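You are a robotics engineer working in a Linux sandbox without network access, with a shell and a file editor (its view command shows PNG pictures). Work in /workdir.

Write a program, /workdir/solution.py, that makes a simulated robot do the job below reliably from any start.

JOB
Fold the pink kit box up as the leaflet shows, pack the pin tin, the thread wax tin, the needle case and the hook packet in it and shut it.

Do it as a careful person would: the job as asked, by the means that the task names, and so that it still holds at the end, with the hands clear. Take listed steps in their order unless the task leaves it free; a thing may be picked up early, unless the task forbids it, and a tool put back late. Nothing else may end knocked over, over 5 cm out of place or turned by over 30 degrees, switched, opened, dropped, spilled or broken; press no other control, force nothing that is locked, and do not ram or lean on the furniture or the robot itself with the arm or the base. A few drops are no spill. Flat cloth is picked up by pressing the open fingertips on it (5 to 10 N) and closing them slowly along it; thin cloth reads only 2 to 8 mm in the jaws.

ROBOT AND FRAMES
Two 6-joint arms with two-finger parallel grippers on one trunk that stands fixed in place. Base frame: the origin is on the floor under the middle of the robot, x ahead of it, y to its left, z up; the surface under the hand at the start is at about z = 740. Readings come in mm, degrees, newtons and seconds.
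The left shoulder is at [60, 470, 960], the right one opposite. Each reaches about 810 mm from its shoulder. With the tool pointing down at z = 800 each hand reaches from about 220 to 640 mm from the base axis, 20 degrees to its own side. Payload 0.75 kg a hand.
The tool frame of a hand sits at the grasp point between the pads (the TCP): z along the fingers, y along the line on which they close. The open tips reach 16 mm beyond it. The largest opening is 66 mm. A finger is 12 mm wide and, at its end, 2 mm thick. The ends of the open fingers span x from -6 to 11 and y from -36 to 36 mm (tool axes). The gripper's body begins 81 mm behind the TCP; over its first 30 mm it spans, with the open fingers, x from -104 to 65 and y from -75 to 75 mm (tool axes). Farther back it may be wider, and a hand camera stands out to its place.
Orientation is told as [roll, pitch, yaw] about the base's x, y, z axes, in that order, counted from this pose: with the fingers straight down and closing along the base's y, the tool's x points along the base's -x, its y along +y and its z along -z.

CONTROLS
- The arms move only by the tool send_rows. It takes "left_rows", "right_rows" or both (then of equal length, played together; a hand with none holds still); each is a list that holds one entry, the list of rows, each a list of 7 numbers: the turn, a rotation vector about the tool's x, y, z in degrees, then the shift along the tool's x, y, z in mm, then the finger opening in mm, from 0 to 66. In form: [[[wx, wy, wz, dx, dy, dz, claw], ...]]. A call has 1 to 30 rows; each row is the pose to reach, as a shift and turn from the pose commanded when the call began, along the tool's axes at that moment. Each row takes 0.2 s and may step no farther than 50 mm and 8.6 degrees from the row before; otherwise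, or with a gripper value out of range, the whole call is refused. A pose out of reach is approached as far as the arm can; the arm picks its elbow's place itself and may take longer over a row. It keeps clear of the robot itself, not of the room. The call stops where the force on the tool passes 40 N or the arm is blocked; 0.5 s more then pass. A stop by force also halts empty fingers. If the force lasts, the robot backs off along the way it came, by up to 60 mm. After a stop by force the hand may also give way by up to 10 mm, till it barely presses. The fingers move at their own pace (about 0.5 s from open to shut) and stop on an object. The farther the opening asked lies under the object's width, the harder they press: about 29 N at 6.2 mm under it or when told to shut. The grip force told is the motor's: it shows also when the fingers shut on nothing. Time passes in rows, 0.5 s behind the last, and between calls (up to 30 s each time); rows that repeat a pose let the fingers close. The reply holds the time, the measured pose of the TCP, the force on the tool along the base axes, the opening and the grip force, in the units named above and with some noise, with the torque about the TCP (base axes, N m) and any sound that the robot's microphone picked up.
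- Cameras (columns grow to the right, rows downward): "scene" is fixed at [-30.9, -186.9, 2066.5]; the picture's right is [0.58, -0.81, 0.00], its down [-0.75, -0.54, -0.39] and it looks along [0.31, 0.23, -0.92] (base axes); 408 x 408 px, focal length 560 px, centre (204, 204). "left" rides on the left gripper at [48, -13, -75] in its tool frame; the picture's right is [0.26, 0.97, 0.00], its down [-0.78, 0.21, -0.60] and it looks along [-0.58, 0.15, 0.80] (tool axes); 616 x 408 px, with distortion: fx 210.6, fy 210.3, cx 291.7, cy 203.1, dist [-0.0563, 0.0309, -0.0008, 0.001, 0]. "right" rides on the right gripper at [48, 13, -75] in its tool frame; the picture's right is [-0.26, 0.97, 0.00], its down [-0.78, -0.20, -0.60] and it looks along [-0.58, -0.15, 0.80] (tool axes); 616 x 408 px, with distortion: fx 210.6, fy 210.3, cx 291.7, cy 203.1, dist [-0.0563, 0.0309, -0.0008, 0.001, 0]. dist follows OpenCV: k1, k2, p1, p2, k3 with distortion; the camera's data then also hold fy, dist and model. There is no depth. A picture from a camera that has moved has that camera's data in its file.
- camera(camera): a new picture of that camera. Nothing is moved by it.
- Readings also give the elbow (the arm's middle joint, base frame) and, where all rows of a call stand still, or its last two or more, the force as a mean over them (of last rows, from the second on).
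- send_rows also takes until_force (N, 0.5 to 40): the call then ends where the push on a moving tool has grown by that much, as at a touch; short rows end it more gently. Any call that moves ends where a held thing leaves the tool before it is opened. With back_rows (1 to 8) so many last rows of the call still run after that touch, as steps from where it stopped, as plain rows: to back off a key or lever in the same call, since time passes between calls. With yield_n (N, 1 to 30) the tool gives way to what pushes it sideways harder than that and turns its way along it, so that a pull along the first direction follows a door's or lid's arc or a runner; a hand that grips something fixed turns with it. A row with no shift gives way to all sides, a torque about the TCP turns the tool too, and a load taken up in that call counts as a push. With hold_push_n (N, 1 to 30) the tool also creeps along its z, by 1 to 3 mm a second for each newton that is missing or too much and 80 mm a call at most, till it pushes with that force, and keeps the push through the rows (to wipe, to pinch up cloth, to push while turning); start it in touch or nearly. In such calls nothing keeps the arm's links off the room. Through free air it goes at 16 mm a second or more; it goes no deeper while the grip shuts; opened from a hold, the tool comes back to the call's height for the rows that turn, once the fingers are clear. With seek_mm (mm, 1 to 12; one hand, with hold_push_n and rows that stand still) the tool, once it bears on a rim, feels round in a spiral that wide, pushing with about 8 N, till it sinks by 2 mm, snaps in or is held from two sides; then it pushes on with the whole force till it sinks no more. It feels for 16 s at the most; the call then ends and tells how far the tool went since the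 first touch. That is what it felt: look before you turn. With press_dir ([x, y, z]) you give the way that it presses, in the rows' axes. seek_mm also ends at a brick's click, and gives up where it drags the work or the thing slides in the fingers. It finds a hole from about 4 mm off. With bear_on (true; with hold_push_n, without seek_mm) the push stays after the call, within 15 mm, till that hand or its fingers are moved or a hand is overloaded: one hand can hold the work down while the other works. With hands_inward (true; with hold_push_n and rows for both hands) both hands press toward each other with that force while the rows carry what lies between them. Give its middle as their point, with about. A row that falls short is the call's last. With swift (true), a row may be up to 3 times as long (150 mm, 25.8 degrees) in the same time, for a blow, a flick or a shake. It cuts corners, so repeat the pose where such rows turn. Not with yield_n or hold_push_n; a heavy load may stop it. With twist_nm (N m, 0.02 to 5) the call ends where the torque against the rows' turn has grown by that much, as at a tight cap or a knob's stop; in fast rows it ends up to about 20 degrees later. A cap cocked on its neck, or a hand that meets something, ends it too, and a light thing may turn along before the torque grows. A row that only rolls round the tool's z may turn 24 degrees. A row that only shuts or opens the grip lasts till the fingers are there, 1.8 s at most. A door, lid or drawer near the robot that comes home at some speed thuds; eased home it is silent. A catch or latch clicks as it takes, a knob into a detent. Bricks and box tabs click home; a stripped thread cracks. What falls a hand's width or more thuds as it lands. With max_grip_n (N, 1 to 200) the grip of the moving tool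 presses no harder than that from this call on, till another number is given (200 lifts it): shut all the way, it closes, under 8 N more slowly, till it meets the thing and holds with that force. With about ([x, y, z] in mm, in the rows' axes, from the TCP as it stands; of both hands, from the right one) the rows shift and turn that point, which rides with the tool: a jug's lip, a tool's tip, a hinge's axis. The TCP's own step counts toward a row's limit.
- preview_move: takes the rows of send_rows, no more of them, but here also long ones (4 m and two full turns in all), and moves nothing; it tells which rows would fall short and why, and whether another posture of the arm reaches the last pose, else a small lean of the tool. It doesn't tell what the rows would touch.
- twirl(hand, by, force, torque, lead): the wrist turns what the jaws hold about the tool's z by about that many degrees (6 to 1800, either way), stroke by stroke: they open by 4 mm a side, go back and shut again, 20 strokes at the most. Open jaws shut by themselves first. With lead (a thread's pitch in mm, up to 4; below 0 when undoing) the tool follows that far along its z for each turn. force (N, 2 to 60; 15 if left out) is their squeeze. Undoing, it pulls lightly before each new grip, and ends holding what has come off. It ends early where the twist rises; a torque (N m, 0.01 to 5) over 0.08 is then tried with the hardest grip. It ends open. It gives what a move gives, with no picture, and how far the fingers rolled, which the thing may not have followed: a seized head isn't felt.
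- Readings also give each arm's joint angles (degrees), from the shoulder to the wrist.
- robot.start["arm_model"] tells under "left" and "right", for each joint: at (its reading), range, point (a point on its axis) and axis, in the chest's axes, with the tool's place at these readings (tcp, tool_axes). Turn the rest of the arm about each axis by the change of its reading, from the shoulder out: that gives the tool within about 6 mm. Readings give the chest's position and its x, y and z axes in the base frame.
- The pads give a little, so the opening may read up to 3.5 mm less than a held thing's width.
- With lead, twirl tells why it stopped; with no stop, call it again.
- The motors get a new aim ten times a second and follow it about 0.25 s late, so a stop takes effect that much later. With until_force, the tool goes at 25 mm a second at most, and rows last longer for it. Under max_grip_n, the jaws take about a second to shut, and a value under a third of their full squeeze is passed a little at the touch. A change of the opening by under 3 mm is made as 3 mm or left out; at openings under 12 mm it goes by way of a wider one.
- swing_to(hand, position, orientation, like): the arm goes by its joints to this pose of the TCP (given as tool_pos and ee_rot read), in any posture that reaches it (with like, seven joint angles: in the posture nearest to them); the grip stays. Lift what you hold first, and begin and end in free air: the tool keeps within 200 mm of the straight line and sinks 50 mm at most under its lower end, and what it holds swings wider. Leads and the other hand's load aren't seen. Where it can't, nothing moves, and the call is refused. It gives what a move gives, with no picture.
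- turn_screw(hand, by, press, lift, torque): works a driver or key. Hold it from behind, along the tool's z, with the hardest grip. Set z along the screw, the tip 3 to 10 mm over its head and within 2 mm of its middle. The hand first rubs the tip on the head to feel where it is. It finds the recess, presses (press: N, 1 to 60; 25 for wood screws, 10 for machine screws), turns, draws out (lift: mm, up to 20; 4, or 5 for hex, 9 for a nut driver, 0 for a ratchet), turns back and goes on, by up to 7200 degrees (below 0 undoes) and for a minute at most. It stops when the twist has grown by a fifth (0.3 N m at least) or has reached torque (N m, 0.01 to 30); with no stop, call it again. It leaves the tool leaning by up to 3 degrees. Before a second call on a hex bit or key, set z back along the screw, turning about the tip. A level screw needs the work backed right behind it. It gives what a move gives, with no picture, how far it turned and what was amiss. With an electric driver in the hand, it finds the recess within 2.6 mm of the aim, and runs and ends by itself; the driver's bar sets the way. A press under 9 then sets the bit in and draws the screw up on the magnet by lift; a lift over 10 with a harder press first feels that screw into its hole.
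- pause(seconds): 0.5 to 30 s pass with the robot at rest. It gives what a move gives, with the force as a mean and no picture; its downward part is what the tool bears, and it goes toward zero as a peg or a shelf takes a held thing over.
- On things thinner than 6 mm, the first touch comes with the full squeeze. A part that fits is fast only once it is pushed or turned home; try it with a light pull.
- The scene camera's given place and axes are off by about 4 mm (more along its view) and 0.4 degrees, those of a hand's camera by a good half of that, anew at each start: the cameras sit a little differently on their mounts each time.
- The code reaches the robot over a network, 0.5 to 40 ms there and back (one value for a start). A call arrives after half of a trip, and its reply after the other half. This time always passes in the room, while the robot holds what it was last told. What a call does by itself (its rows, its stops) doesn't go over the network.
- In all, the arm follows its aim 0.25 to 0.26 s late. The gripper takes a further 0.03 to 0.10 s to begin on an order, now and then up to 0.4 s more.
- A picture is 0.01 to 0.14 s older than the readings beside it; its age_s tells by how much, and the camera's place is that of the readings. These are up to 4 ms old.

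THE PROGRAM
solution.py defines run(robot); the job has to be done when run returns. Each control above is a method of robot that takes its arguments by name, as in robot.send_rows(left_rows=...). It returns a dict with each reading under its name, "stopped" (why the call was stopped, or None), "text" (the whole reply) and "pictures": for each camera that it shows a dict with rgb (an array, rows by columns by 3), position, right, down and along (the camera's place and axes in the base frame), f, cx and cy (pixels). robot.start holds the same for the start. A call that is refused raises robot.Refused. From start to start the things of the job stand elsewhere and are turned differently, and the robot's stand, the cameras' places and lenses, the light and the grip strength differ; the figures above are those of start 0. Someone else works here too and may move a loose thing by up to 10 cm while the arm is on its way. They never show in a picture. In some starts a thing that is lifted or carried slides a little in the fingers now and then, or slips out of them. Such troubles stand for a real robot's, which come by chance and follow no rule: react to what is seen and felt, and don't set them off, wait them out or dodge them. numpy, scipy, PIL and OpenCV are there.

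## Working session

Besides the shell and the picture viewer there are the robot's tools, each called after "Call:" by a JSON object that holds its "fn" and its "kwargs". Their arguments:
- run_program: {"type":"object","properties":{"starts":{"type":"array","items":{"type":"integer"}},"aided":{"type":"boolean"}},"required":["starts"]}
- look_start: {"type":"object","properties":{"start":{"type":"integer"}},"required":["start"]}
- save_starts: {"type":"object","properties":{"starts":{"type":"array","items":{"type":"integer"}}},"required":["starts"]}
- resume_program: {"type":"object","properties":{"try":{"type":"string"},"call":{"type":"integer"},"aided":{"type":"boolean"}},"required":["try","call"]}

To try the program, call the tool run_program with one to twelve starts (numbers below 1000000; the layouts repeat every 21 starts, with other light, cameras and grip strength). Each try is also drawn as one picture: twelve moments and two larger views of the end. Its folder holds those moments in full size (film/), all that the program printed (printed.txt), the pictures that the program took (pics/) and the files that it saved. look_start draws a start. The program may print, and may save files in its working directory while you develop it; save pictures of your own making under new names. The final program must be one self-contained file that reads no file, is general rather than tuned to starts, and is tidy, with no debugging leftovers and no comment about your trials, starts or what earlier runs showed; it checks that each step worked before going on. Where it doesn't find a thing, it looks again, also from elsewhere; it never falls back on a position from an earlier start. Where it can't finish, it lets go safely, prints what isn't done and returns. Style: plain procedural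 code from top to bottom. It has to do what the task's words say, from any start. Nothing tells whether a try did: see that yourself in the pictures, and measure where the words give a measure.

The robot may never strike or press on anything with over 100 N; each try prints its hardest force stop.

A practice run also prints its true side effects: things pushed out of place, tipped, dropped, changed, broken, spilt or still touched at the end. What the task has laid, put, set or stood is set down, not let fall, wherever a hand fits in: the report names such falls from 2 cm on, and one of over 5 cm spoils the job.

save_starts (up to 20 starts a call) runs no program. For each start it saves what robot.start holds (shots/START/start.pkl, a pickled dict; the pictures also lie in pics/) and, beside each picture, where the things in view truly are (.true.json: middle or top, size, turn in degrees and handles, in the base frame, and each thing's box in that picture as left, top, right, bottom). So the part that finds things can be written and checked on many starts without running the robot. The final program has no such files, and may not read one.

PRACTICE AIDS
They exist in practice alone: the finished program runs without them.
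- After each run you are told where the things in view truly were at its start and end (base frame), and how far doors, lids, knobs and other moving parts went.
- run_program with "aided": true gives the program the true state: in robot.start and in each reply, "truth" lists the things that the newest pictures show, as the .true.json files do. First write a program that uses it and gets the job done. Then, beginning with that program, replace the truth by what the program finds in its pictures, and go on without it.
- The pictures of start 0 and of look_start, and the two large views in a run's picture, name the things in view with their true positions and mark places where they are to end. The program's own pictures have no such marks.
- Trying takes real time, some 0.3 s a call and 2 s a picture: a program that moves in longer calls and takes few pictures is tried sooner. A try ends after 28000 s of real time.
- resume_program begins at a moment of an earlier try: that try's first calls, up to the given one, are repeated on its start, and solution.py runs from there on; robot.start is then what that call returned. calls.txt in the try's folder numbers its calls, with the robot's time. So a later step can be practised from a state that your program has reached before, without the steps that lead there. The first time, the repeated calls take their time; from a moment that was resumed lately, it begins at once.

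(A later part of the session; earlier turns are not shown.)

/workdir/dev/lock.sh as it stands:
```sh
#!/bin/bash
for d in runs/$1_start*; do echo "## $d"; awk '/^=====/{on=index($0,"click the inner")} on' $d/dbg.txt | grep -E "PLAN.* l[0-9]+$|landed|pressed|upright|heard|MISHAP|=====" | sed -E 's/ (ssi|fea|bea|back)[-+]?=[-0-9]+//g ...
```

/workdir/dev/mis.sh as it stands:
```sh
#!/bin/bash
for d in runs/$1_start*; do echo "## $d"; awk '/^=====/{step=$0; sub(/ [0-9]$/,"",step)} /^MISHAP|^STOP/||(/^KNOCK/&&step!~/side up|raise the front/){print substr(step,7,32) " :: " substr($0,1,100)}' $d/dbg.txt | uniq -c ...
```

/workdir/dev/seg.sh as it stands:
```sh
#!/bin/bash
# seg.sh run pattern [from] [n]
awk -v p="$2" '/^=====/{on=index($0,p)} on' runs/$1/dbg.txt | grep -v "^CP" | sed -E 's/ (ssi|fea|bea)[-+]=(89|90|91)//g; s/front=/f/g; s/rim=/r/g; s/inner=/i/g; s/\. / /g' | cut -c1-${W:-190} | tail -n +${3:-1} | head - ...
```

Call:
{"fn": "run_program", "kwargs": {"starts": [20,12,19,22,23,26], "aided": true}}

```text
start 20: the program ran to its end; ended at 1031 s after 546 calls; force stops 0; side effects: none; picture: runs/076_start20/film.png
truly, at the start (base frame, mm): pink kit box middle [435.0, -79.0, 741.0], turned 0.0 degrees; pin tin middle [537.0, 334.0, 757.0], turned -98.0 degrees; pink kit box inside top [435.0, -78.0, 743.0], turned 0.0 degrees; thread wax tin middle [525.0, 254.0, 757.0], turned -98.0 degrees; needle case middle [457.0, 305.0, 757.0], turned -94.0 degrees; hook packet middle [384.0, 315.0, 757.0], turned -103.0 degrees; pink kit box left back ear middle [315.0, 16.0, 741.0], turned to 0.0 degrees (shut 90.0, open 0.0); pink kit box left side middle [315.0, -79.0, 741.0], turned to 0.0 degrees (shut 90.0, open 0.0); pink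 kit box left lid wing middle [326.0, 110.0, 741.0], turned to 0.0 degrees (shut 90.0, open 0.0); pink kit box back wall middle [435.0, 16.0, 741.0], turned to -0.0 degrees (shut 90.0, open 0.0); pink kit box left front ear middle [315.0, -177.0, 741.0], turned to -0.0 degrees (shut 90.0, open 0.0); pink kit box lid middle [436.0, 107.0, 741.0], turned to 0.0 degrees (shut 90.0, open 0.0); pink kit box front wall middle [435.0, -175.0, 741.0], turned to -0.0 degrees (shut 90.0, open 0.0); pink kit box wall top middle [435.0, -203.0, 741.0], turned to -0.0 degrees (shut 90.0, open 0.0); pink kit box inner wall middle [435.0, -230.0, 741.0], turned to 0.0 degrees (shut 90.0, open 0.0); notions board middle [462.0, 304.0, 744.0], turned -98.0 degrees
truly, at the end (base frame, mm): pink kit box inside top [377.0, 33.0, 743.0], turned -121.0 degrees; notions board middle [462.0, 304.0, 744.0], turned -98.0 degrees; pink kit box wall top middle [317.0, 69.0, 790.0], turned to 81.8 degrees (shut 90.0, open 0.0); pink kit box left side middle [425.0, 116.0, 766.0], turned to 91.6 degrees (shut 90.0, open 0.0); pink kit box front wall middle [314.0, 70.0, 766.0], turned to 89.5 degrees (shut 90.0, open 0.0); pink kit box inner wall middle [320.0, 67.0, 767.0], turned to 97.2 degrees (shut 90.0, open 0.0); pink kit box lid flap middle [324.0, 64.0, 763.0], turned to 84.4 degrees (shut 90.0, open 0.0); pink kit box right side middle [326.0, -49.0, 766.0], turned to 89.7 degrees (shut 90.0, open 0.0); pink kit box right lid wing middle [333.0, -48.0, 768.0], turned to 90.1 degrees (shut 90.0, open 0.0); pink kit box lid middle [382.0, 30.0, 786.0], turned to 95.3 degrees (shut 90.0, open 0.0)
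truly, parts that move: pink kit box left back ear turns from 90 (shut) to 0 (open) degrees: 0 at the start, -12.6 to 152 on the way, 87.9 at the end; pink kit box left side turns from 90 (shut) to 0 (open) degrees: 0 at the start, 0 to 140.6 on the way, 91.6 at the end; pink kit box left lid wing turns from 90 (shut) to 0 (open) degrees: 0 at the start, 0 to 160 on the way, 92.5 at the end; pink kit box back wall turns from 90 (shut) to 0 (open) degrees: -0 at the start, -0.8 to 90.7 on the way, 87.6 at the end; pink kit box left front ear turns from 90 (shut) to 0 (open) degrees: -0 at the start, -12.7 to 142.4 on the way, 89.6 at the end; pink kit box lid turns from 90 (shut) to 0 (open) degrees: 0 at the start, -0.1 to 95.3 on the way, 95.3 at the end; pink kit box front wall turns from 90 (shut) to 0 (open) degrees: -0 at the start, -0.1 to 90.7 on the way, 89.5 at the end; pink kit box wall top turns from 90 (shut) to 0 (open) degrees: -0 at the start, -0 to 83 on the way, 81.8 at the end
The box is folded, packed and shut.

start 12: the program ran to its end; ended at 1041 s after 547 calls; force stops 0; side effects: none; picture: runs/076_start12/film.png
truly, at the start (base frame, mm): pink kit box middle [364.0, -96.0, 741.0], turned 25.0 degrees; pin tin middle [531.0, 312.0, 757.0], turned -103.0 degrees; pink kit box inside top [363.0, -95.0, 743.0], turned 25.0 degrees; thread wax tin middle [514.0, 234.0, 757.0], turned -103.0 degrees; needle case middle [449.0, 289.0, 757.0], turned -99.0 degrees; hook packet middle [378.0, 305.0, 757.0], turned -108.0 degrees; pink kit box back wall middle [323.0, -9.0, 741.0], turned to -0.0 degrees (shut 90.0, open 0.0); pink kit box left side middle [255.0, -147.0, 741.0], turned to 0.0 degrees (shut 90.0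, open 0.0); pink kit box left back ear middle [214.0, -61.0, 741.0], turned to 0.0 degrees (shut 90.0, open 0.0); pink kit box front wall middle [404.0, -183.0, 741.0], turned to -0.0 degrees (shut 90.0, open 0.0); pink kit box right side middle [473.0, -45.0, 741.0], turned to 0.0 degrees (shut 90.0, open 0.0); pink kit box right back ear middle [433.0, 41.0, 741.0], turned to 0.0 degrees (shut 90.0, open 0.0); pink kit box lid middle [285.0, 73.0, 741.0], turned to -0.0 degrees (shut 90.0, open 0.0); pink kit box wall top middle [416.0, -208.0, 741.0], turned to -0.0 degrees (shut 90.0, open 0.0); pink kit box left front ear middle [296.0, -235.0, 741.0], turned to -0.0 degrees (shut 90.0, open 0.0); pink kit box inner wall middle [427.0, -232.0, 741.0], turned to -0.0 degrees (shut 90.0, open 0.0)
truly, at the end (base frame, mm): pink kit box middle [361.0, 34.0, 741.0], turned -121.0 degrees; pin tin middle [355.0, 74.0, 752.0], turned -133.0 degrees; pink kit box inside top [363.0, 33.0, 743.0], turned -121.0 degrees; thread wax tin middle [318.0, 19.0, 752.0], turned -133.0 degrees; notions board middle [455.0, 290.0, 744.0], turned -103.0 degrees; pink kit box wall top middle [302.0, 69.0, 790.0], turned to 87.5 degrees (shut 90.0, open 0.0); pink kit box left side middle [410.0, 116.0, 766.0], turned to 91.5 degrees (shut 90.0, open 0.0); pink kit box front wall middle [299.0, 70.0, 766.0], turned to 89.4 degrees (shut 90.0, open 0.0); pink kit box inner wall middle [306.0, 67.0, 766.0], turned to 91.7 degrees (shut 90.0, open 0.0); pink kit box lid flap middle [309.0, 64.0, 766.0], turned to 85.5 degrees (shut 90.0, open 0.0); pink kit box right side middle [312.0, -49.0, 766.0], turned to 89.7 degrees (shut 90.0, open 0.0); pink kit box right lid wing middle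 [319.0, -47.0, 769.0], turned to 93.2 degrees (shut 90.0, open 0.0); pink kit box lid middle [367.0, 30.0, 788.0], turned to 94.2 degrees (shut 90.0, open 0.0)
truly, parts that move: pink kit box back wall turns from 90 (shut) to 0 (open) degrees: -0 at the start, -1.8 to 90.6 on the way, 87.5 at the end; pink kit box left side turns from 90 (shut) to 0 (open) degrees: 0 at the start, 0 to 141.5 on the way, 91.5 at the end; pink kit box left back ear turns from 90 (shut) to 0 (open) degrees: 0 at the start, -14.5 to 152.9 on the way, 87.8 at the end; pink kit box front wall turns from 90 (shut) to 0 (open) degrees: -0 at the start, -0.1 to 90.7 on the way, 89.4 at the end; pink kit box right side turns from 90 (shut) to 0 (open) degrees: 0 at the start, 0 to 138.2 on the way, 89.7 at the end; pink kit box right back ear turns from 90 (shut) to 0 (open) degrees: 0 at the start, -7.7 to 139.1 on the way, 89.4 at the end; pink kit box lid turns from 90 (shut) to 0 (open) degrees: -0 at the start, -0.3 to 94.2 on the way, 94.2 at the end; pink kit box wall top turns from 90 (shut) to 0 (open) degrees: -0 at the start, -0 to 89.2 on the way, 87.5 at the end
The box is folded, packed and shut.

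start 19: the program ran to its end; ended at 1076 s after 569 calls; force stops 0; side effects: none; picture: runs/076_start19/film.png
truly, at the start (base frame, mm): pink kit box middle [340.0, -52.0, 741.0], turned 26.0 degrees; pin tin middle [504.0, 346.0, 757.0], turned -90.0 degrees; pink kit box inside top [340.0, -50.0, 743.0], turned 26.0 degrees; thread wax tin middle [505.0, 266.0, 757.0], turned -90.0 degrees; needle case middle [429.0, 306.0, 757.0], turned -86.0 degrees; hook packet middle [356.0, 306.0, 757.0], turned -95.0 degrees; pink kit box back wall middle [298.0, 34.0, 741.0], turned to -0.0 degrees (shut 90.0, open 0.0); pink kit box front wall middle [383.0, -138.0, 741.0], turned to -0.0 degrees (shut 90.0, open 0.0); pink kit box right side middle [449.0, 2.0, 741.0], turned to 0.0 degrees (shut 90.0, open 0.0); pink kit box wall top middle [395.0, -162.0, 741.0], turned to -0.0 degrees (shut 90.0, open 0.0); pink kit box right back ear middle [406.0, 87.0, 741.0], turned to 0.0 degrees (shut 90.0, open 0.0); pink kit box left side middle [232.0, -105.0, 741.0], turned to 0.0 degrees (shut 90.0, open 0.0); pink kit box right front ear middle [492.0, -86.0, 741.0], turned to -0.0 degrees (shut 90.0, open 0.0); pink kit box inner wall middle [407.0, -186.0, 741.0], turned to -0.0 degrees (shut 90.0, open 0.0); pink kit box left back ear middle [190.0, -20.0, 741.0], turned to 0.0 degrees (shut 90.0, open 0.0); pink kit box left front ear middle [275.0, -192.0, 741.0], turned to -0.0 degrees (shut 90.0, open 0.0)
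truly, at the end (base frame, mm): pink kit box middle [371.0, 36.0, 741.0], turned -121.0 degrees; pink kit box inside top [373.0, 35.0, 743.0], turned -121.0 degrees; notions board middle [434.0, 306.0, 744.0], turned -90.0 degrees; pink kit box wall top middle [312.0, 70.0, 790.0], turned to 86.3 degrees (shut 90.0, open 0.0); pink kit box left side middle [420.0, 118.0, 766.0], turned to 91.6 degrees (shut 90.0, open 0.0); pink kit box front wall middle [309.0, 72.0, 766.0], turned to 89.4 degrees (shut 90.0, open 0.0); pink kit box inner wall middle [315.0, 68.0, 766.0], turned to 92.9 degrees (shut 90.0, open 0.0); pink kit box lid flap middle [319.0, 66.0, 763.0], turned to 84.5 degrees (shut 90.0, open 0.0); pink kit box right side middle [322.0, -47.0, 766.0], turned to 90.5 degrees (shut 90.0, open 0.0); pink kit box lid middle [377.0, 32.0, 786.0], turned to 95.2 degrees (shut 90.0, open 0.0)
truly, parts that move: pink kit box back wall turns from 90 (shut) to 0 (open) degrees: -0 at the start, -1.2 to 90.8 on the way, 87.6 at the end; pink kit box front wall turns from 90 (shut) to 0 (open) degrees: -0 at the start, -0.1 to 90.7 on the way, 89.4 at the end; pink kit box right side turns from 90 (shut) to 0 (open) degrees: 0 at the start, 0 to 137.2 on the way, 90.5 at the end; pink kit box wall top turns from 90 (shut) to 0 (open) degrees: -0 at the start, -0 to 90.4 on the way, 86.3 at the end; pink kit box right back ear turns from 90 (shut) to 0 (open) degrees: 0 at the start, -5.5 to 144.8 on the way, 89.5 at the end; pink kit box left side turns from 90 (shut) to 0 (open) degrees: 0 at the start, 0 to 141.3 on the way, 91.6 at the end; pink kit box right front ear turns from 90 (shut) to 0 (open) degrees: -0 at the start, -5.5 to 142.4 on the way, 89.6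 at the end; pink kit box inner wall turns from 90 (shut) to 0 (open) degrees: -0 at the start, -0 to 137.4 on the way, 92.9 at the end
The box is folded, packed and shut.

start 22: the program ran to its end; ended at 1030 s after 519 calls; force stops 0; side effects: none; picture: runs/076_start22/film.png
truly, at the start (base frame, mm): pink kit box middle [359.0, -128.0, 741.0], turned 3.0 degrees; pin tin middle [521.0, 308.0, 757.0], turned -95.0 degrees; pink kit box inside top [359.0, -126.0, 743.0], turned 3.0 degrees; thread wax tin middle [514.0, 228.0, 757.0], turned -95.0 degrees; needle case middle [443.0, 274.0, 757.0], turned -91.0 degrees; hook packet middle [370.0, 281.0, 757.0], turned -100.0 degrees; pink kit box left back ear middle [234.0, -39.0, 741.0], turned to 0.0 degrees (shut 90.0, open 0.0); pink kit box left side middle [239.0, -134.0, 741.0], turned to 0.0 degrees (shut 90.0, open 0.0); pink kit box back wall middle [354.0, -32.0, 741.0], turned to -0.0 degrees (shut 90.0, open 0.0); pink kit box left lid wing middle [239.0, 55.0, 741.0], turned to 0.0 degrees (shut 90.0, open 0.0); pink kit box lid middle [349.0, 58.0, 741.0], turned to 0.0 degrees (shut 90.0, open 0.0); pink kit box left front ear middle [244.0, -232.0, 741.0], turned to -0.0 degrees (shut 90.0, open 0.0); pink kit box front wall middle [364.0, -223.0, 741.0], turned to -0.0 degrees (shut 90.0, open 0.0); pink kit box wall top middle [366.0, -251.0, 741.0], turned to -0.0 degrees (shut 90.0, open 0.0); pink kit box right back ear middle [474.0, -26.0, 741.0], turned to 0.0 degrees (shut 90.0, open 0.0); pink kit box right side middle [480.0, -121.0, 741.0], turned to 0.0 degrees (shut 90.0, open 0.0)
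truly, at the end (base frame, mm): pink kit box middle [365.0, 33.0, 741.0], turned -122.0 degrees; pin tin middle [361.0, 71.0, 752.0], turned -126.0 degrees; pink kit box inside top [366.0, 32.0, 743.0], turned -122.0 degrees; thread wax tin middle [320.0, 19.0, 752.0], turned -125.0 degrees; notions board middle [448.0, 274.0, 744.0], turned -95.0 degrees; pink kit box wall top middle [306.0, 69.0, 790.0], turned to 87.5 degrees (shut 90.0, open 0.0); pink kit box left side middle [415.0, 114.0, 766.0], turned to 91.6 degrees (shut 90.0, open 0.0); pink kit box front wall middle [304.0, 71.0, 766.0], turned to 89.4 degrees (shut 90.0, open 0.0); pink kit box inner wall middle [310.0, 67.0, 766.0], turned to 91.7 degrees (shut 90.0, open 0.0); pink kit box lid flap middle [313.0, 64.0, 766.0], turned to 85.4 degrees (shut 90.0, open 0.0); pink kit box right side middle [314.0, -49.0, 766.0], turned to 89.6 degrees (shut 90.0, open 0.0); pink kit box right lid wing middle [321.0, -46.0, 769.0], turned to 95.7 degrees (shut 90.0, open 0.0); pink kit box lid middle [371.0, 29.0, 787.0], turned to 94.3 degrees (shut 90.0, open 0.0)
truly, parts that move: pink kit box left back ear turns from 90 (shut) to 0 (open) degrees: 0 at the start, -14.2 to 151.6 on the way, 87.9 at the end; pink kit box left side turns from 90 (shut) to 0 (open) degrees: 0 at the start, 0 to 141.4 on the way, 91.6 at the end; pink kit box back wall turns from 90 (shut) to 0 (open) degrees: -0 at the start, -1.4 to 90.6 on the way, 87.5 at the end; pink kit box left lid wing turns from 90 (shut) to 0 (open) degrees: 0 at the start, 0 to 162.1 on the way, 94 at the end; pink kit box lid turns from 90 (shut) to 0 (open) degrees: 0 at the start, -0.4 to 94.3 on the way, 94.3 at the end; pink kit box left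 front ear turns from 90 (shut) to 0 (open) degrees: -0 at the start, -14.3 to 141.9 on the way, 89.6 at the end; pink kit box front wall turns from 90 (shut) to 0 (open) degrees: -0 at the start, -0 to 90.7 on the way, 89.4 at the end; pink kit box wall top turns from 90 (shut) to 0 (open) degrees: -0 at the start, -0 to 89.1 on the way, 87.5 at the end
The box is folded, packed and shut.

start 23: the program ran to its end; ended at 1142 s after 597 calls; force stops 1, the hardest at 40 N; side effects: none; picture: runs/076_start23/film.png
truly, at the start (base frame, mm): pink kit box middle [396.0, -115.0, 741.0], turned -163.0 degrees; pin tin middle [516.0, 344.0, 757.0], turned -71.0 degrees; pink kit box inside top [397.0, -116.0, 743.0], turned -163.0 degrees; thread wax tin middle [542.0, 268.0, 757.0], turned -71.0 degrees; needle case middle [458.0, 282.0, 757.0], turned -67.0 degrees; hook packet middle [389.0, 258.0, 757.0], turned -76.0 degrees; pink kit box right front ear middle [252.0, -57.0, 741.0], turned to -0.0 degrees (shut 90.0, open 0.0); pink kit box right side middle [281.0, -150.0, 741.0], turned to 0.0 degrees (shut 90.0, open 0.0); notions board middle [462.0, 283.0, 744.0], turned -71.0 degrees; pink kit box front wall middle [368.0, -23.0, 741.0], turned to -0.0 degrees (shut 90.0, open 0.0); pink kit box wall top middle [360.0, 3.0, 741.0], turned to -0.0 degrees (shut 90.0, open 0.0); pink kit box inner wall middle [352.0, 29.0, 741.0], turned to -0.0 degrees (shut 90.0, open 0.0); pink kit box right back ear middle [309.0, -241.0, 741.0], turned to 0.0 degrees (shut 90.0, open 0.0); pink kit box back wall middle [424.0, -206.0, 741.0], turned to -0.0 degrees (shut 90.0, open 0.0); pink kit box left front ear middle [482.0, 14.0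, 741.0], turned to -0.0 degrees (shut 90.0, open 0.0); pink kit box left side middle [511.0, -79.0, 741.0], turned to 0.0 degrees (shut 90.0, open 0.0)
truly, at the end (base frame, mm): pink kit box middle [365.0, 36.0, 741.0], turned -121.0 degrees; pink kit box inside top [367.0, 36.0, 743.0], turned -121.0 degrees; notions board middle [462.0, 283.0, 744.0], turned -71.0 degrees; pink kit box wall top middle [307.0, 72.0, 790.0], turned to 84.0 degrees (shut 90.0, open 0.0); pink kit box left side middle [415.0, 118.0, 766.0], turned to 91.2 degrees (shut 90.0, open 0.0); pink kit box front wall middle [304.0, 74.0, 766.0], turned to 89.4 degrees (shut 90.0, open 0.0); pink kit box inner wall middle [310.0, 70.0, 767.0], turned to 95.1 degrees (shut 90.0, open 0.0); pink kit box lid flap middle [314.0, 68.0, 765.0], turned to 85.3 degrees (shut 90.0, open 0.0); pink kit box right side middle [316.0, -46.0, 766.0], turned to 91.4 degrees (shut 90.0, open 0.0); pink kit box lid middle [371.0, 33.0, 787.0], turned to 94.4 degrees (shut 90.0, open 0.0)
truly, parts that move: pink kit box right front ear turns from 90 (shut) to 0 (open) degrees: -0 at the start, -13.4 to 141.6 on the way, 89.6 at the end; pink kit box right side turns from 90 (shut) to 0 (open) degrees: 0 at the start, 0 to 141 on the way, 91.4 at the end; pink kit box front wall turns from 90 (shut) to 0 (open) degrees: -0 at the start, -0.9 to 90.7 on the way, 89.4 at the end; pink kit box wall top turns from 90 (shut) to 0 (open) degrees: -0 at the start, -0 to 84.5 on the way, 84 at the end; pink kit box inner wall turns from 90 (shut) to 0 (open) degrees: -0 at the start, -0 to 138.7 on the way, 95.1 at the end; pink kit box right back ear turns from 90 (shut) to 0 (open) degrees: 0 at the start,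 -13.4 to 153 on the way, 89.5 at the end; pink kit box back wall turns from 90 (shut) to 0 (open) degrees: -0 at the start, -1.4 to 90.7 on the way, 87.5 at the end; pink kit box left front ear turns from 90 (shut) to 0 (open) degrees: -0 at the start, -5 to 141.2 on the way, 89.6 at the end
The box is folded, packed and shut.

start 26: the program ran to its end; ended at 1064 s after 553 calls; force stops 0; side effects: none; picture: runs/076_start26/film.png
truly, at the start (base frame, mm): pink kit box middle [356.0, -58.0, 741.0], turned 23.0 degrees; pin tin middle [505.0, 375.0, 757.0], turned -86.0 degrees; pink kit box inside top [355.0, -56.0, 743.0], turned 23.0 degrees; thread wax tin middle [511.0, 296.0, 757.0], turned -86.0 degrees; needle case middle [434.0, 330.0, 757.0], turned -82.0 degrees; hook packet middle [361.0, 324.0, 757.0], turned -91.0 degrees; pink kit box back wall middle [319.0, 31.0, 741.0], turned to -0.0 degrees (shut 90.0, open 0.0); pink kit box right side middle [467.0, -11.0, 741.0], turned to 0.0 degrees (shut 90.0, open 0.0); pink kit box right back ear middle [430.0, 76.0, 741.0], turned to 0.0 degrees (shut 90.0, open 0.0); pink kit box front wall middle [393.0, -146.0, 741.0], turned to -0.0 degrees (shut 90.0, open 0.0); pink kit box left side middle [245.0, -104.0, 741.0], turned to 0.0 degrees (shut 90.0, open 0.0); pink kit box left back ear middle [208.0, -16.0, 741.0], turned to 0.0 degrees (shut 90.0, open 0.0); pink kit box lid middle [284.0, 114.0, 741.0], turned to -0.0 degrees (shut 90.0, open 0.0); pink kit box wall top middle [403.0, -171.0, 741.0], turned to -0.0 degrees (shut 90.0, open 0.0); pink kit box right front ear middle [505.0, -101.0, 741.0], turned to -0.0 degrees (shut 90.0, open 0.0); pink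 kit box right lid wing middle [384.0, 159.0, 741.0], turned to 0.0 degrees (shut 90.0, open 0.0)
truly, at the end (base frame, mm): pink kit box inside top [371.0, 36.0, 743.0], turned -121.0 degrees; notions board middle [439.0, 330.0, 744.0], turned -86.0 degrees; pink kit box wall top middle [311.0, 72.0, 790.0], turned to 81.3 degrees (shut 90.0, open 0.0); pink kit box left side middle [419.0, 120.0, 766.0], turned to 91.6 degrees (shut 90.0, open 0.0); pink kit box front wall middle [308.0, 74.0, 766.0], turned to 89.5 degrees (shut 90.0, open 0.0); pink kit box inner wall middle [314.0, 70.0, 767.0], turned to 97.7 degrees (shut 90.0, open 0.0); pink kit box lid flap middle [318.0, 68.0, 765.0], turned to 85.2 degrees (shut 90.0, open 0.0); pink kit box right side middle [320.0, -46.0, 766.0], turned to 89.7 degrees (shut 90.0, open 0.0); pink kit box right lid wing middle [328.0, -43.0, 769.0], turned to 94.6 degrees (shut 90.0, open 0.0); pink kit box lid middle [376.0, 34.0, 787.0], turned to 94.5 degrees (shut 90.0, open 0.0)
truly, parts that move: pink kit box back wall turns from 90 (shut) to 0 (open) degrees: -0 at the start, -1.9 to 90.7 on the way, 87.5 at the end; pink kit box right side turns from 90 (shut) to 0 (open) degrees: 0 at the start, 0 to 136.2 on the way, 89.7 at the end; pink kit box right back ear turns from 90 (shut) to 0 (open) degrees: 0 at the start, -3.5 to 142.3 on the way, 89.4 at the end; pink kit box front wall turns from 90 (shut) to 0 (open) degrees: -0 at the start, -0.1 to 90.7 on the way, 89.5 at the end; pink kit box left side turns from 90 (shut) to 0 (open) degrees: 0 at the start, 0 to 142.3 on the way, 91.6 at the end; pink kit box left back ear turns from 90 (shut) to 0 (open) degrees: 0 at the start, -16.9 to 151.8 on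 the way, 87.9 at the end; pink kit box lid turns from 90 (shut) to 0 (open) degrees: -0 at the start, -0.2 to 94.5 on the way, 94.5 at the end; pink kit box wall top turns from 90 (shut) to 0 (open) degrees: -0 at the start, -0 to 81.7 on the way, 81.3 at the end
The box is folded, packed and shut.
```

```bash
cd /workdir && cp -r src bak/src_076 && python3 dev/final.py && cp solution.py bak/final_076.py && dev/mis.sh 076; dev/lock.sh 076 8 | cut -c1-330
```

```text
unused top: []
2242 lines; over 130: 12
## runs/076_start12
## runs/076_start19
 1 fold the back wall up :: KNOCK [360] left back ear 95.3 -> 87.6
 1 fold the back wall up :: KNOCK [360] right back ear 94.7 -> 86.3
## runs/076_start20
## runs/076_start22
 1 pack the needle case :: MISHAP the needle case is not in the fingers
## runs/076_start23
 1 bend the wall top over :: KNOCK [256] right front ear 81.5 -> 73.9
 1 fold the lid's flap in :: MISHAP stopped in row 21 (left hand): the force on the tool passed its limit at 40 N (the readings a
## runs/076_start26
## runs/076_start12
# 0|up r [52.7 -64.5 26.4] F11 w13.5 g14.3 t1 f91 r37 i130|PLAN 13/11 l [-40 -69] l37|landed l [-40.8 -70.7 54.7] F17 t1 f91 r59 i121|pr l [-42.1 -69.6 51.8] F35 f90 r76 i104|heard: click, click|up r [56.1 -65.7 22.1] F13 w9.2 g6.7 f90 r82 i98|
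## runs/076_start19
# 0|up r [51.6 -66.2 26.7] F13 w9.9 g23.3 t1 f91 r48 i126|PLAN 12/9 l [-40 -69] l37|landed l [-39.9 -70.6 54.9] F16 t2 f91 r59 i120|pr l [-40.8 -71.2 52.8] F29 f90 r63 i117|up r [54.9 -66.3 24.7] F12 w8.7 g11.7 f90 r66 i114|pr l [-40.7 -70.2 51.1] F34 f90 r78 i102|heard: click, click|
## runs/076_start20
# 0|up r [52.1 -66.6 26.8] F12 w8.8 g26.5 t1 f91 r52 i124|PLAN 10/8 l [-40 -69] l37|landed l [-39.2 -69 55.2] F14 t1 f91 r59 i121|pr l [-40.3 -68.7 53.1] F31 f90 r64 i116|up r [53.6 -62 24.8] F14 w9.0 g8.2 f90 r66 i113|heard: click, click|pr l [-40.1 -66.7 51.9] F6 f90 r81 i100|
## runs/076_start22
# 0|up r [52.9 -64.6 24.2] F15 w13.0 g21.8 f91 r36 i131|PLAN 13/12 l [-40 -69] l37|landed l [-39.9 -68 52.5] F15 t1 f90 r59 i120|pr l [-40.6 -67.7 51.] F31 f90 r67 i113|up r [53.9 -65.5 15.] F16 w9.0 g6.8 f90 r69 i111|heard: click, click|pr l [-41.1 -66.7 49.7] F10 f90 r82 i99|
## runs/076_start23
# 0|up l [-51.5 -67.4 21.4] F16 w11.1 g21.2 f91 r45 i128|PLAN 16/12 r [40 -68] l36|landed r [41.4 -67.8 52.8] F13 t1 f90 r59 i120|heard: click, click|pr r [41.3 -67.4 49.8] F10 f90 r80 i100|up l [-55.2 -65.9 13.5] F18 w9.0 g6.2 f90 r80 i100|
## runs/076_start26
# 0|up r [52.7 -69.5 21.5] F12 w9.4 g25.5 f91 r51 i125|PLAN 13/11 l [-40 -69] l37|landed l [-38.4 -66.9 52.4] F11 f91 r59 i120|heard: click, click|pr l [-39.1 -66.2 49.8] F12 f90 r80 i101|up r [53.8 -69.1 16.] F16 w9.0 g11.4 f90 r80 i101|
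```

View /workdir/runs/076_start20/film.png

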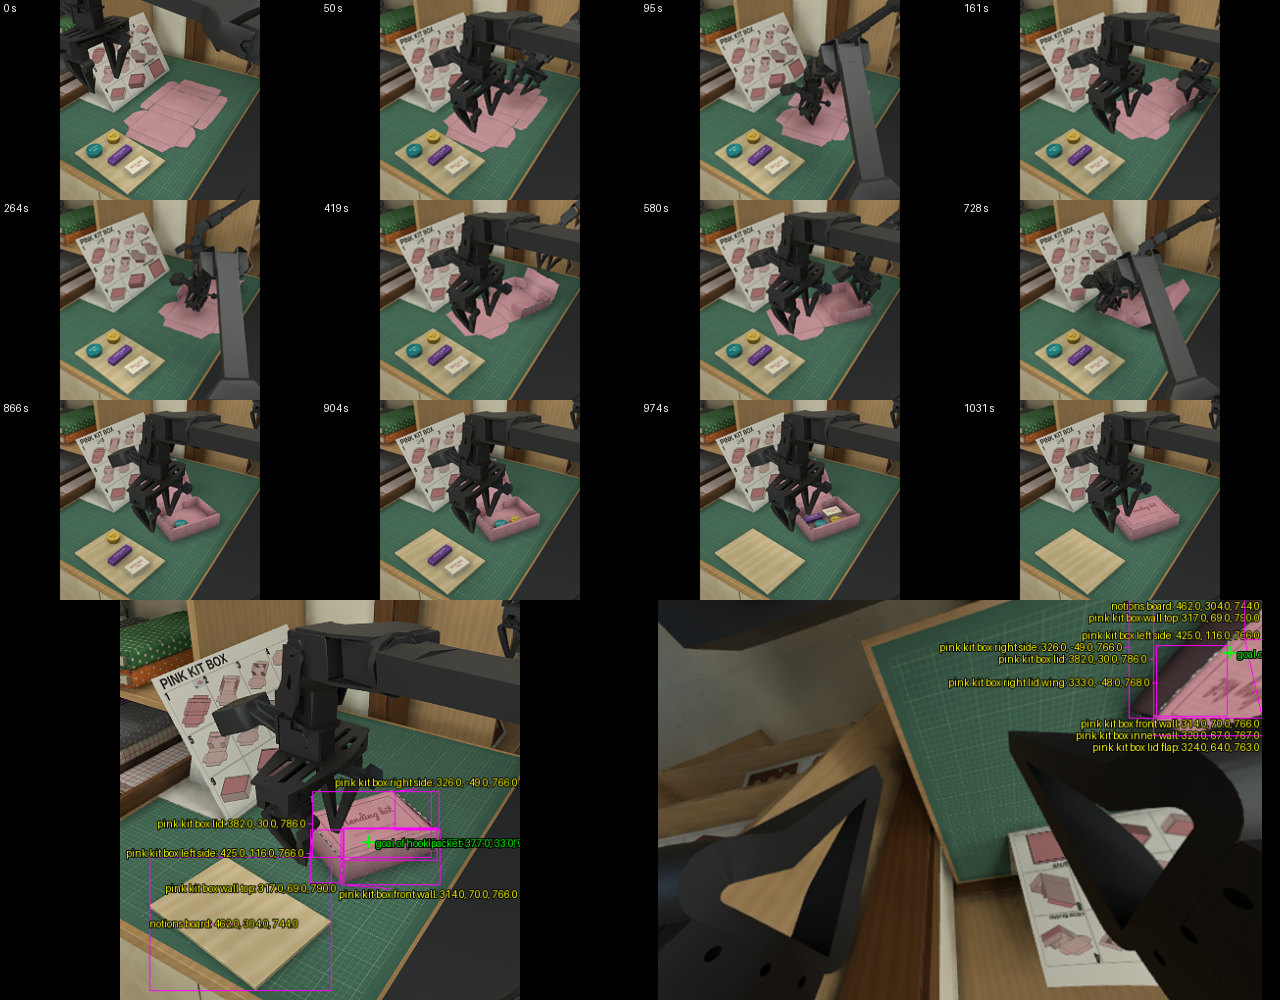

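```bash
cd /workdir && W=190 dev/seg.sh 076_start22 "pack the needle case 0" 1 12; W=170 dev/seg.sh 076_start23 "flap in 0" 1 14
```

```text
===== pack the needle case 0
packed? needle case [-285.8 -94.7] [-198.3 -27.3]
PLAN 25/25 l (0, 180, 0)
PLAN 25/25 l (0, 180, 0)
[450] look left 1.00/0 EST [369.5 35.5 -120.6] TRUE (365,31,1,-121)
thing needle case 1.78 [442 278 748.] 90.0 TRUE [443.0, 274.0, 757.0] -91.0
[451] above l tip[-246.6 -60.9 38.7] err[-1 -0.1 1.8] F4 w51.8 g0.1 (365,31,1,-121)
[452] down l tip[-246.6 -61.3 12.5] err[-0.9 -0.5 -0.5] F4 w51.8 g0.0 (365,31,1,-121)
[454] shut l tip[-246.4 -62.9 10.2] err[-0.7 -2 -2.8] F4 w0.0 g17.4 (365,31,1,-121)
MISHAP the needle case is not in the fingers
===== fold the lid's flap in 0
PLAN 9/13 r ((0, 292.2), 25, -1) hold [0 140] l35
[365] look left 0.99/268 EST [374 24.8 205.5] TRUE (378,13,48,-154,t40)
[369] look right 0.99/395 EST [375.5 26.2 205.4] TRUE (378,12,48,-154,t41)
[372] push 9.0 r tip[0.7 291 -0.2] err[0.1 1.1 1.4] F23 w58.0 g6.8 (378,12,48,-154,t41)
[373] push 10.5 r tip[0.7 290.9 -0.3] err[0.1 1.1 1.3] F16 w58.0 g7.0 (378,12,48,-154,t41)
[374] push 12.0 r tip[0.7 290.7 -0.3] err[-0 0.1 1.5] F20 w59.5 g8.0 (378,12,48,-154,t41)
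[375] prised r tip[0.9 287.9 15.5] err[-0.1 8.1 -7.8] F21 w60.1 g9.0 (378,12,48,-154,t41) flap=24
[376] more r tip[7.2 244.2 19.3] err[6.8 -31 -9.7] F6 w56.1 g0.1 (378,12,48,-154,t40) flap=6
[378] look right 0.99/181 EST [376.8 27.5 205.4] lid=-1 flap=6 TRUE (378,12,48,-154,t40) flap=6
[381] push 10.0 r tip[-1 290.6 -0.3] err[-1.4 0.4 2.] F15 w58.8 g6.3 (378,12,48,-154,t41) flap=6
[382] push 11.5 r tip[-0.9 290.5 -0.3] err[-1.4 0 2.1] F20 w59.4 g7.5 (378,12,48,-154,t41) flap=6
[383] push 13.0 r tip[-1 290.5 -0.2] err[-1.4 -0.1 2.2] F19 w59.6 g7.5 (378,12,48,-154,t41) flap=6
[384] prised r tip[-0.4 269.1 20.] err[-0.7 -9.4 -2.7] F8 w57.5 g2.5 (378,12,48,-154,t41) flap=59
```

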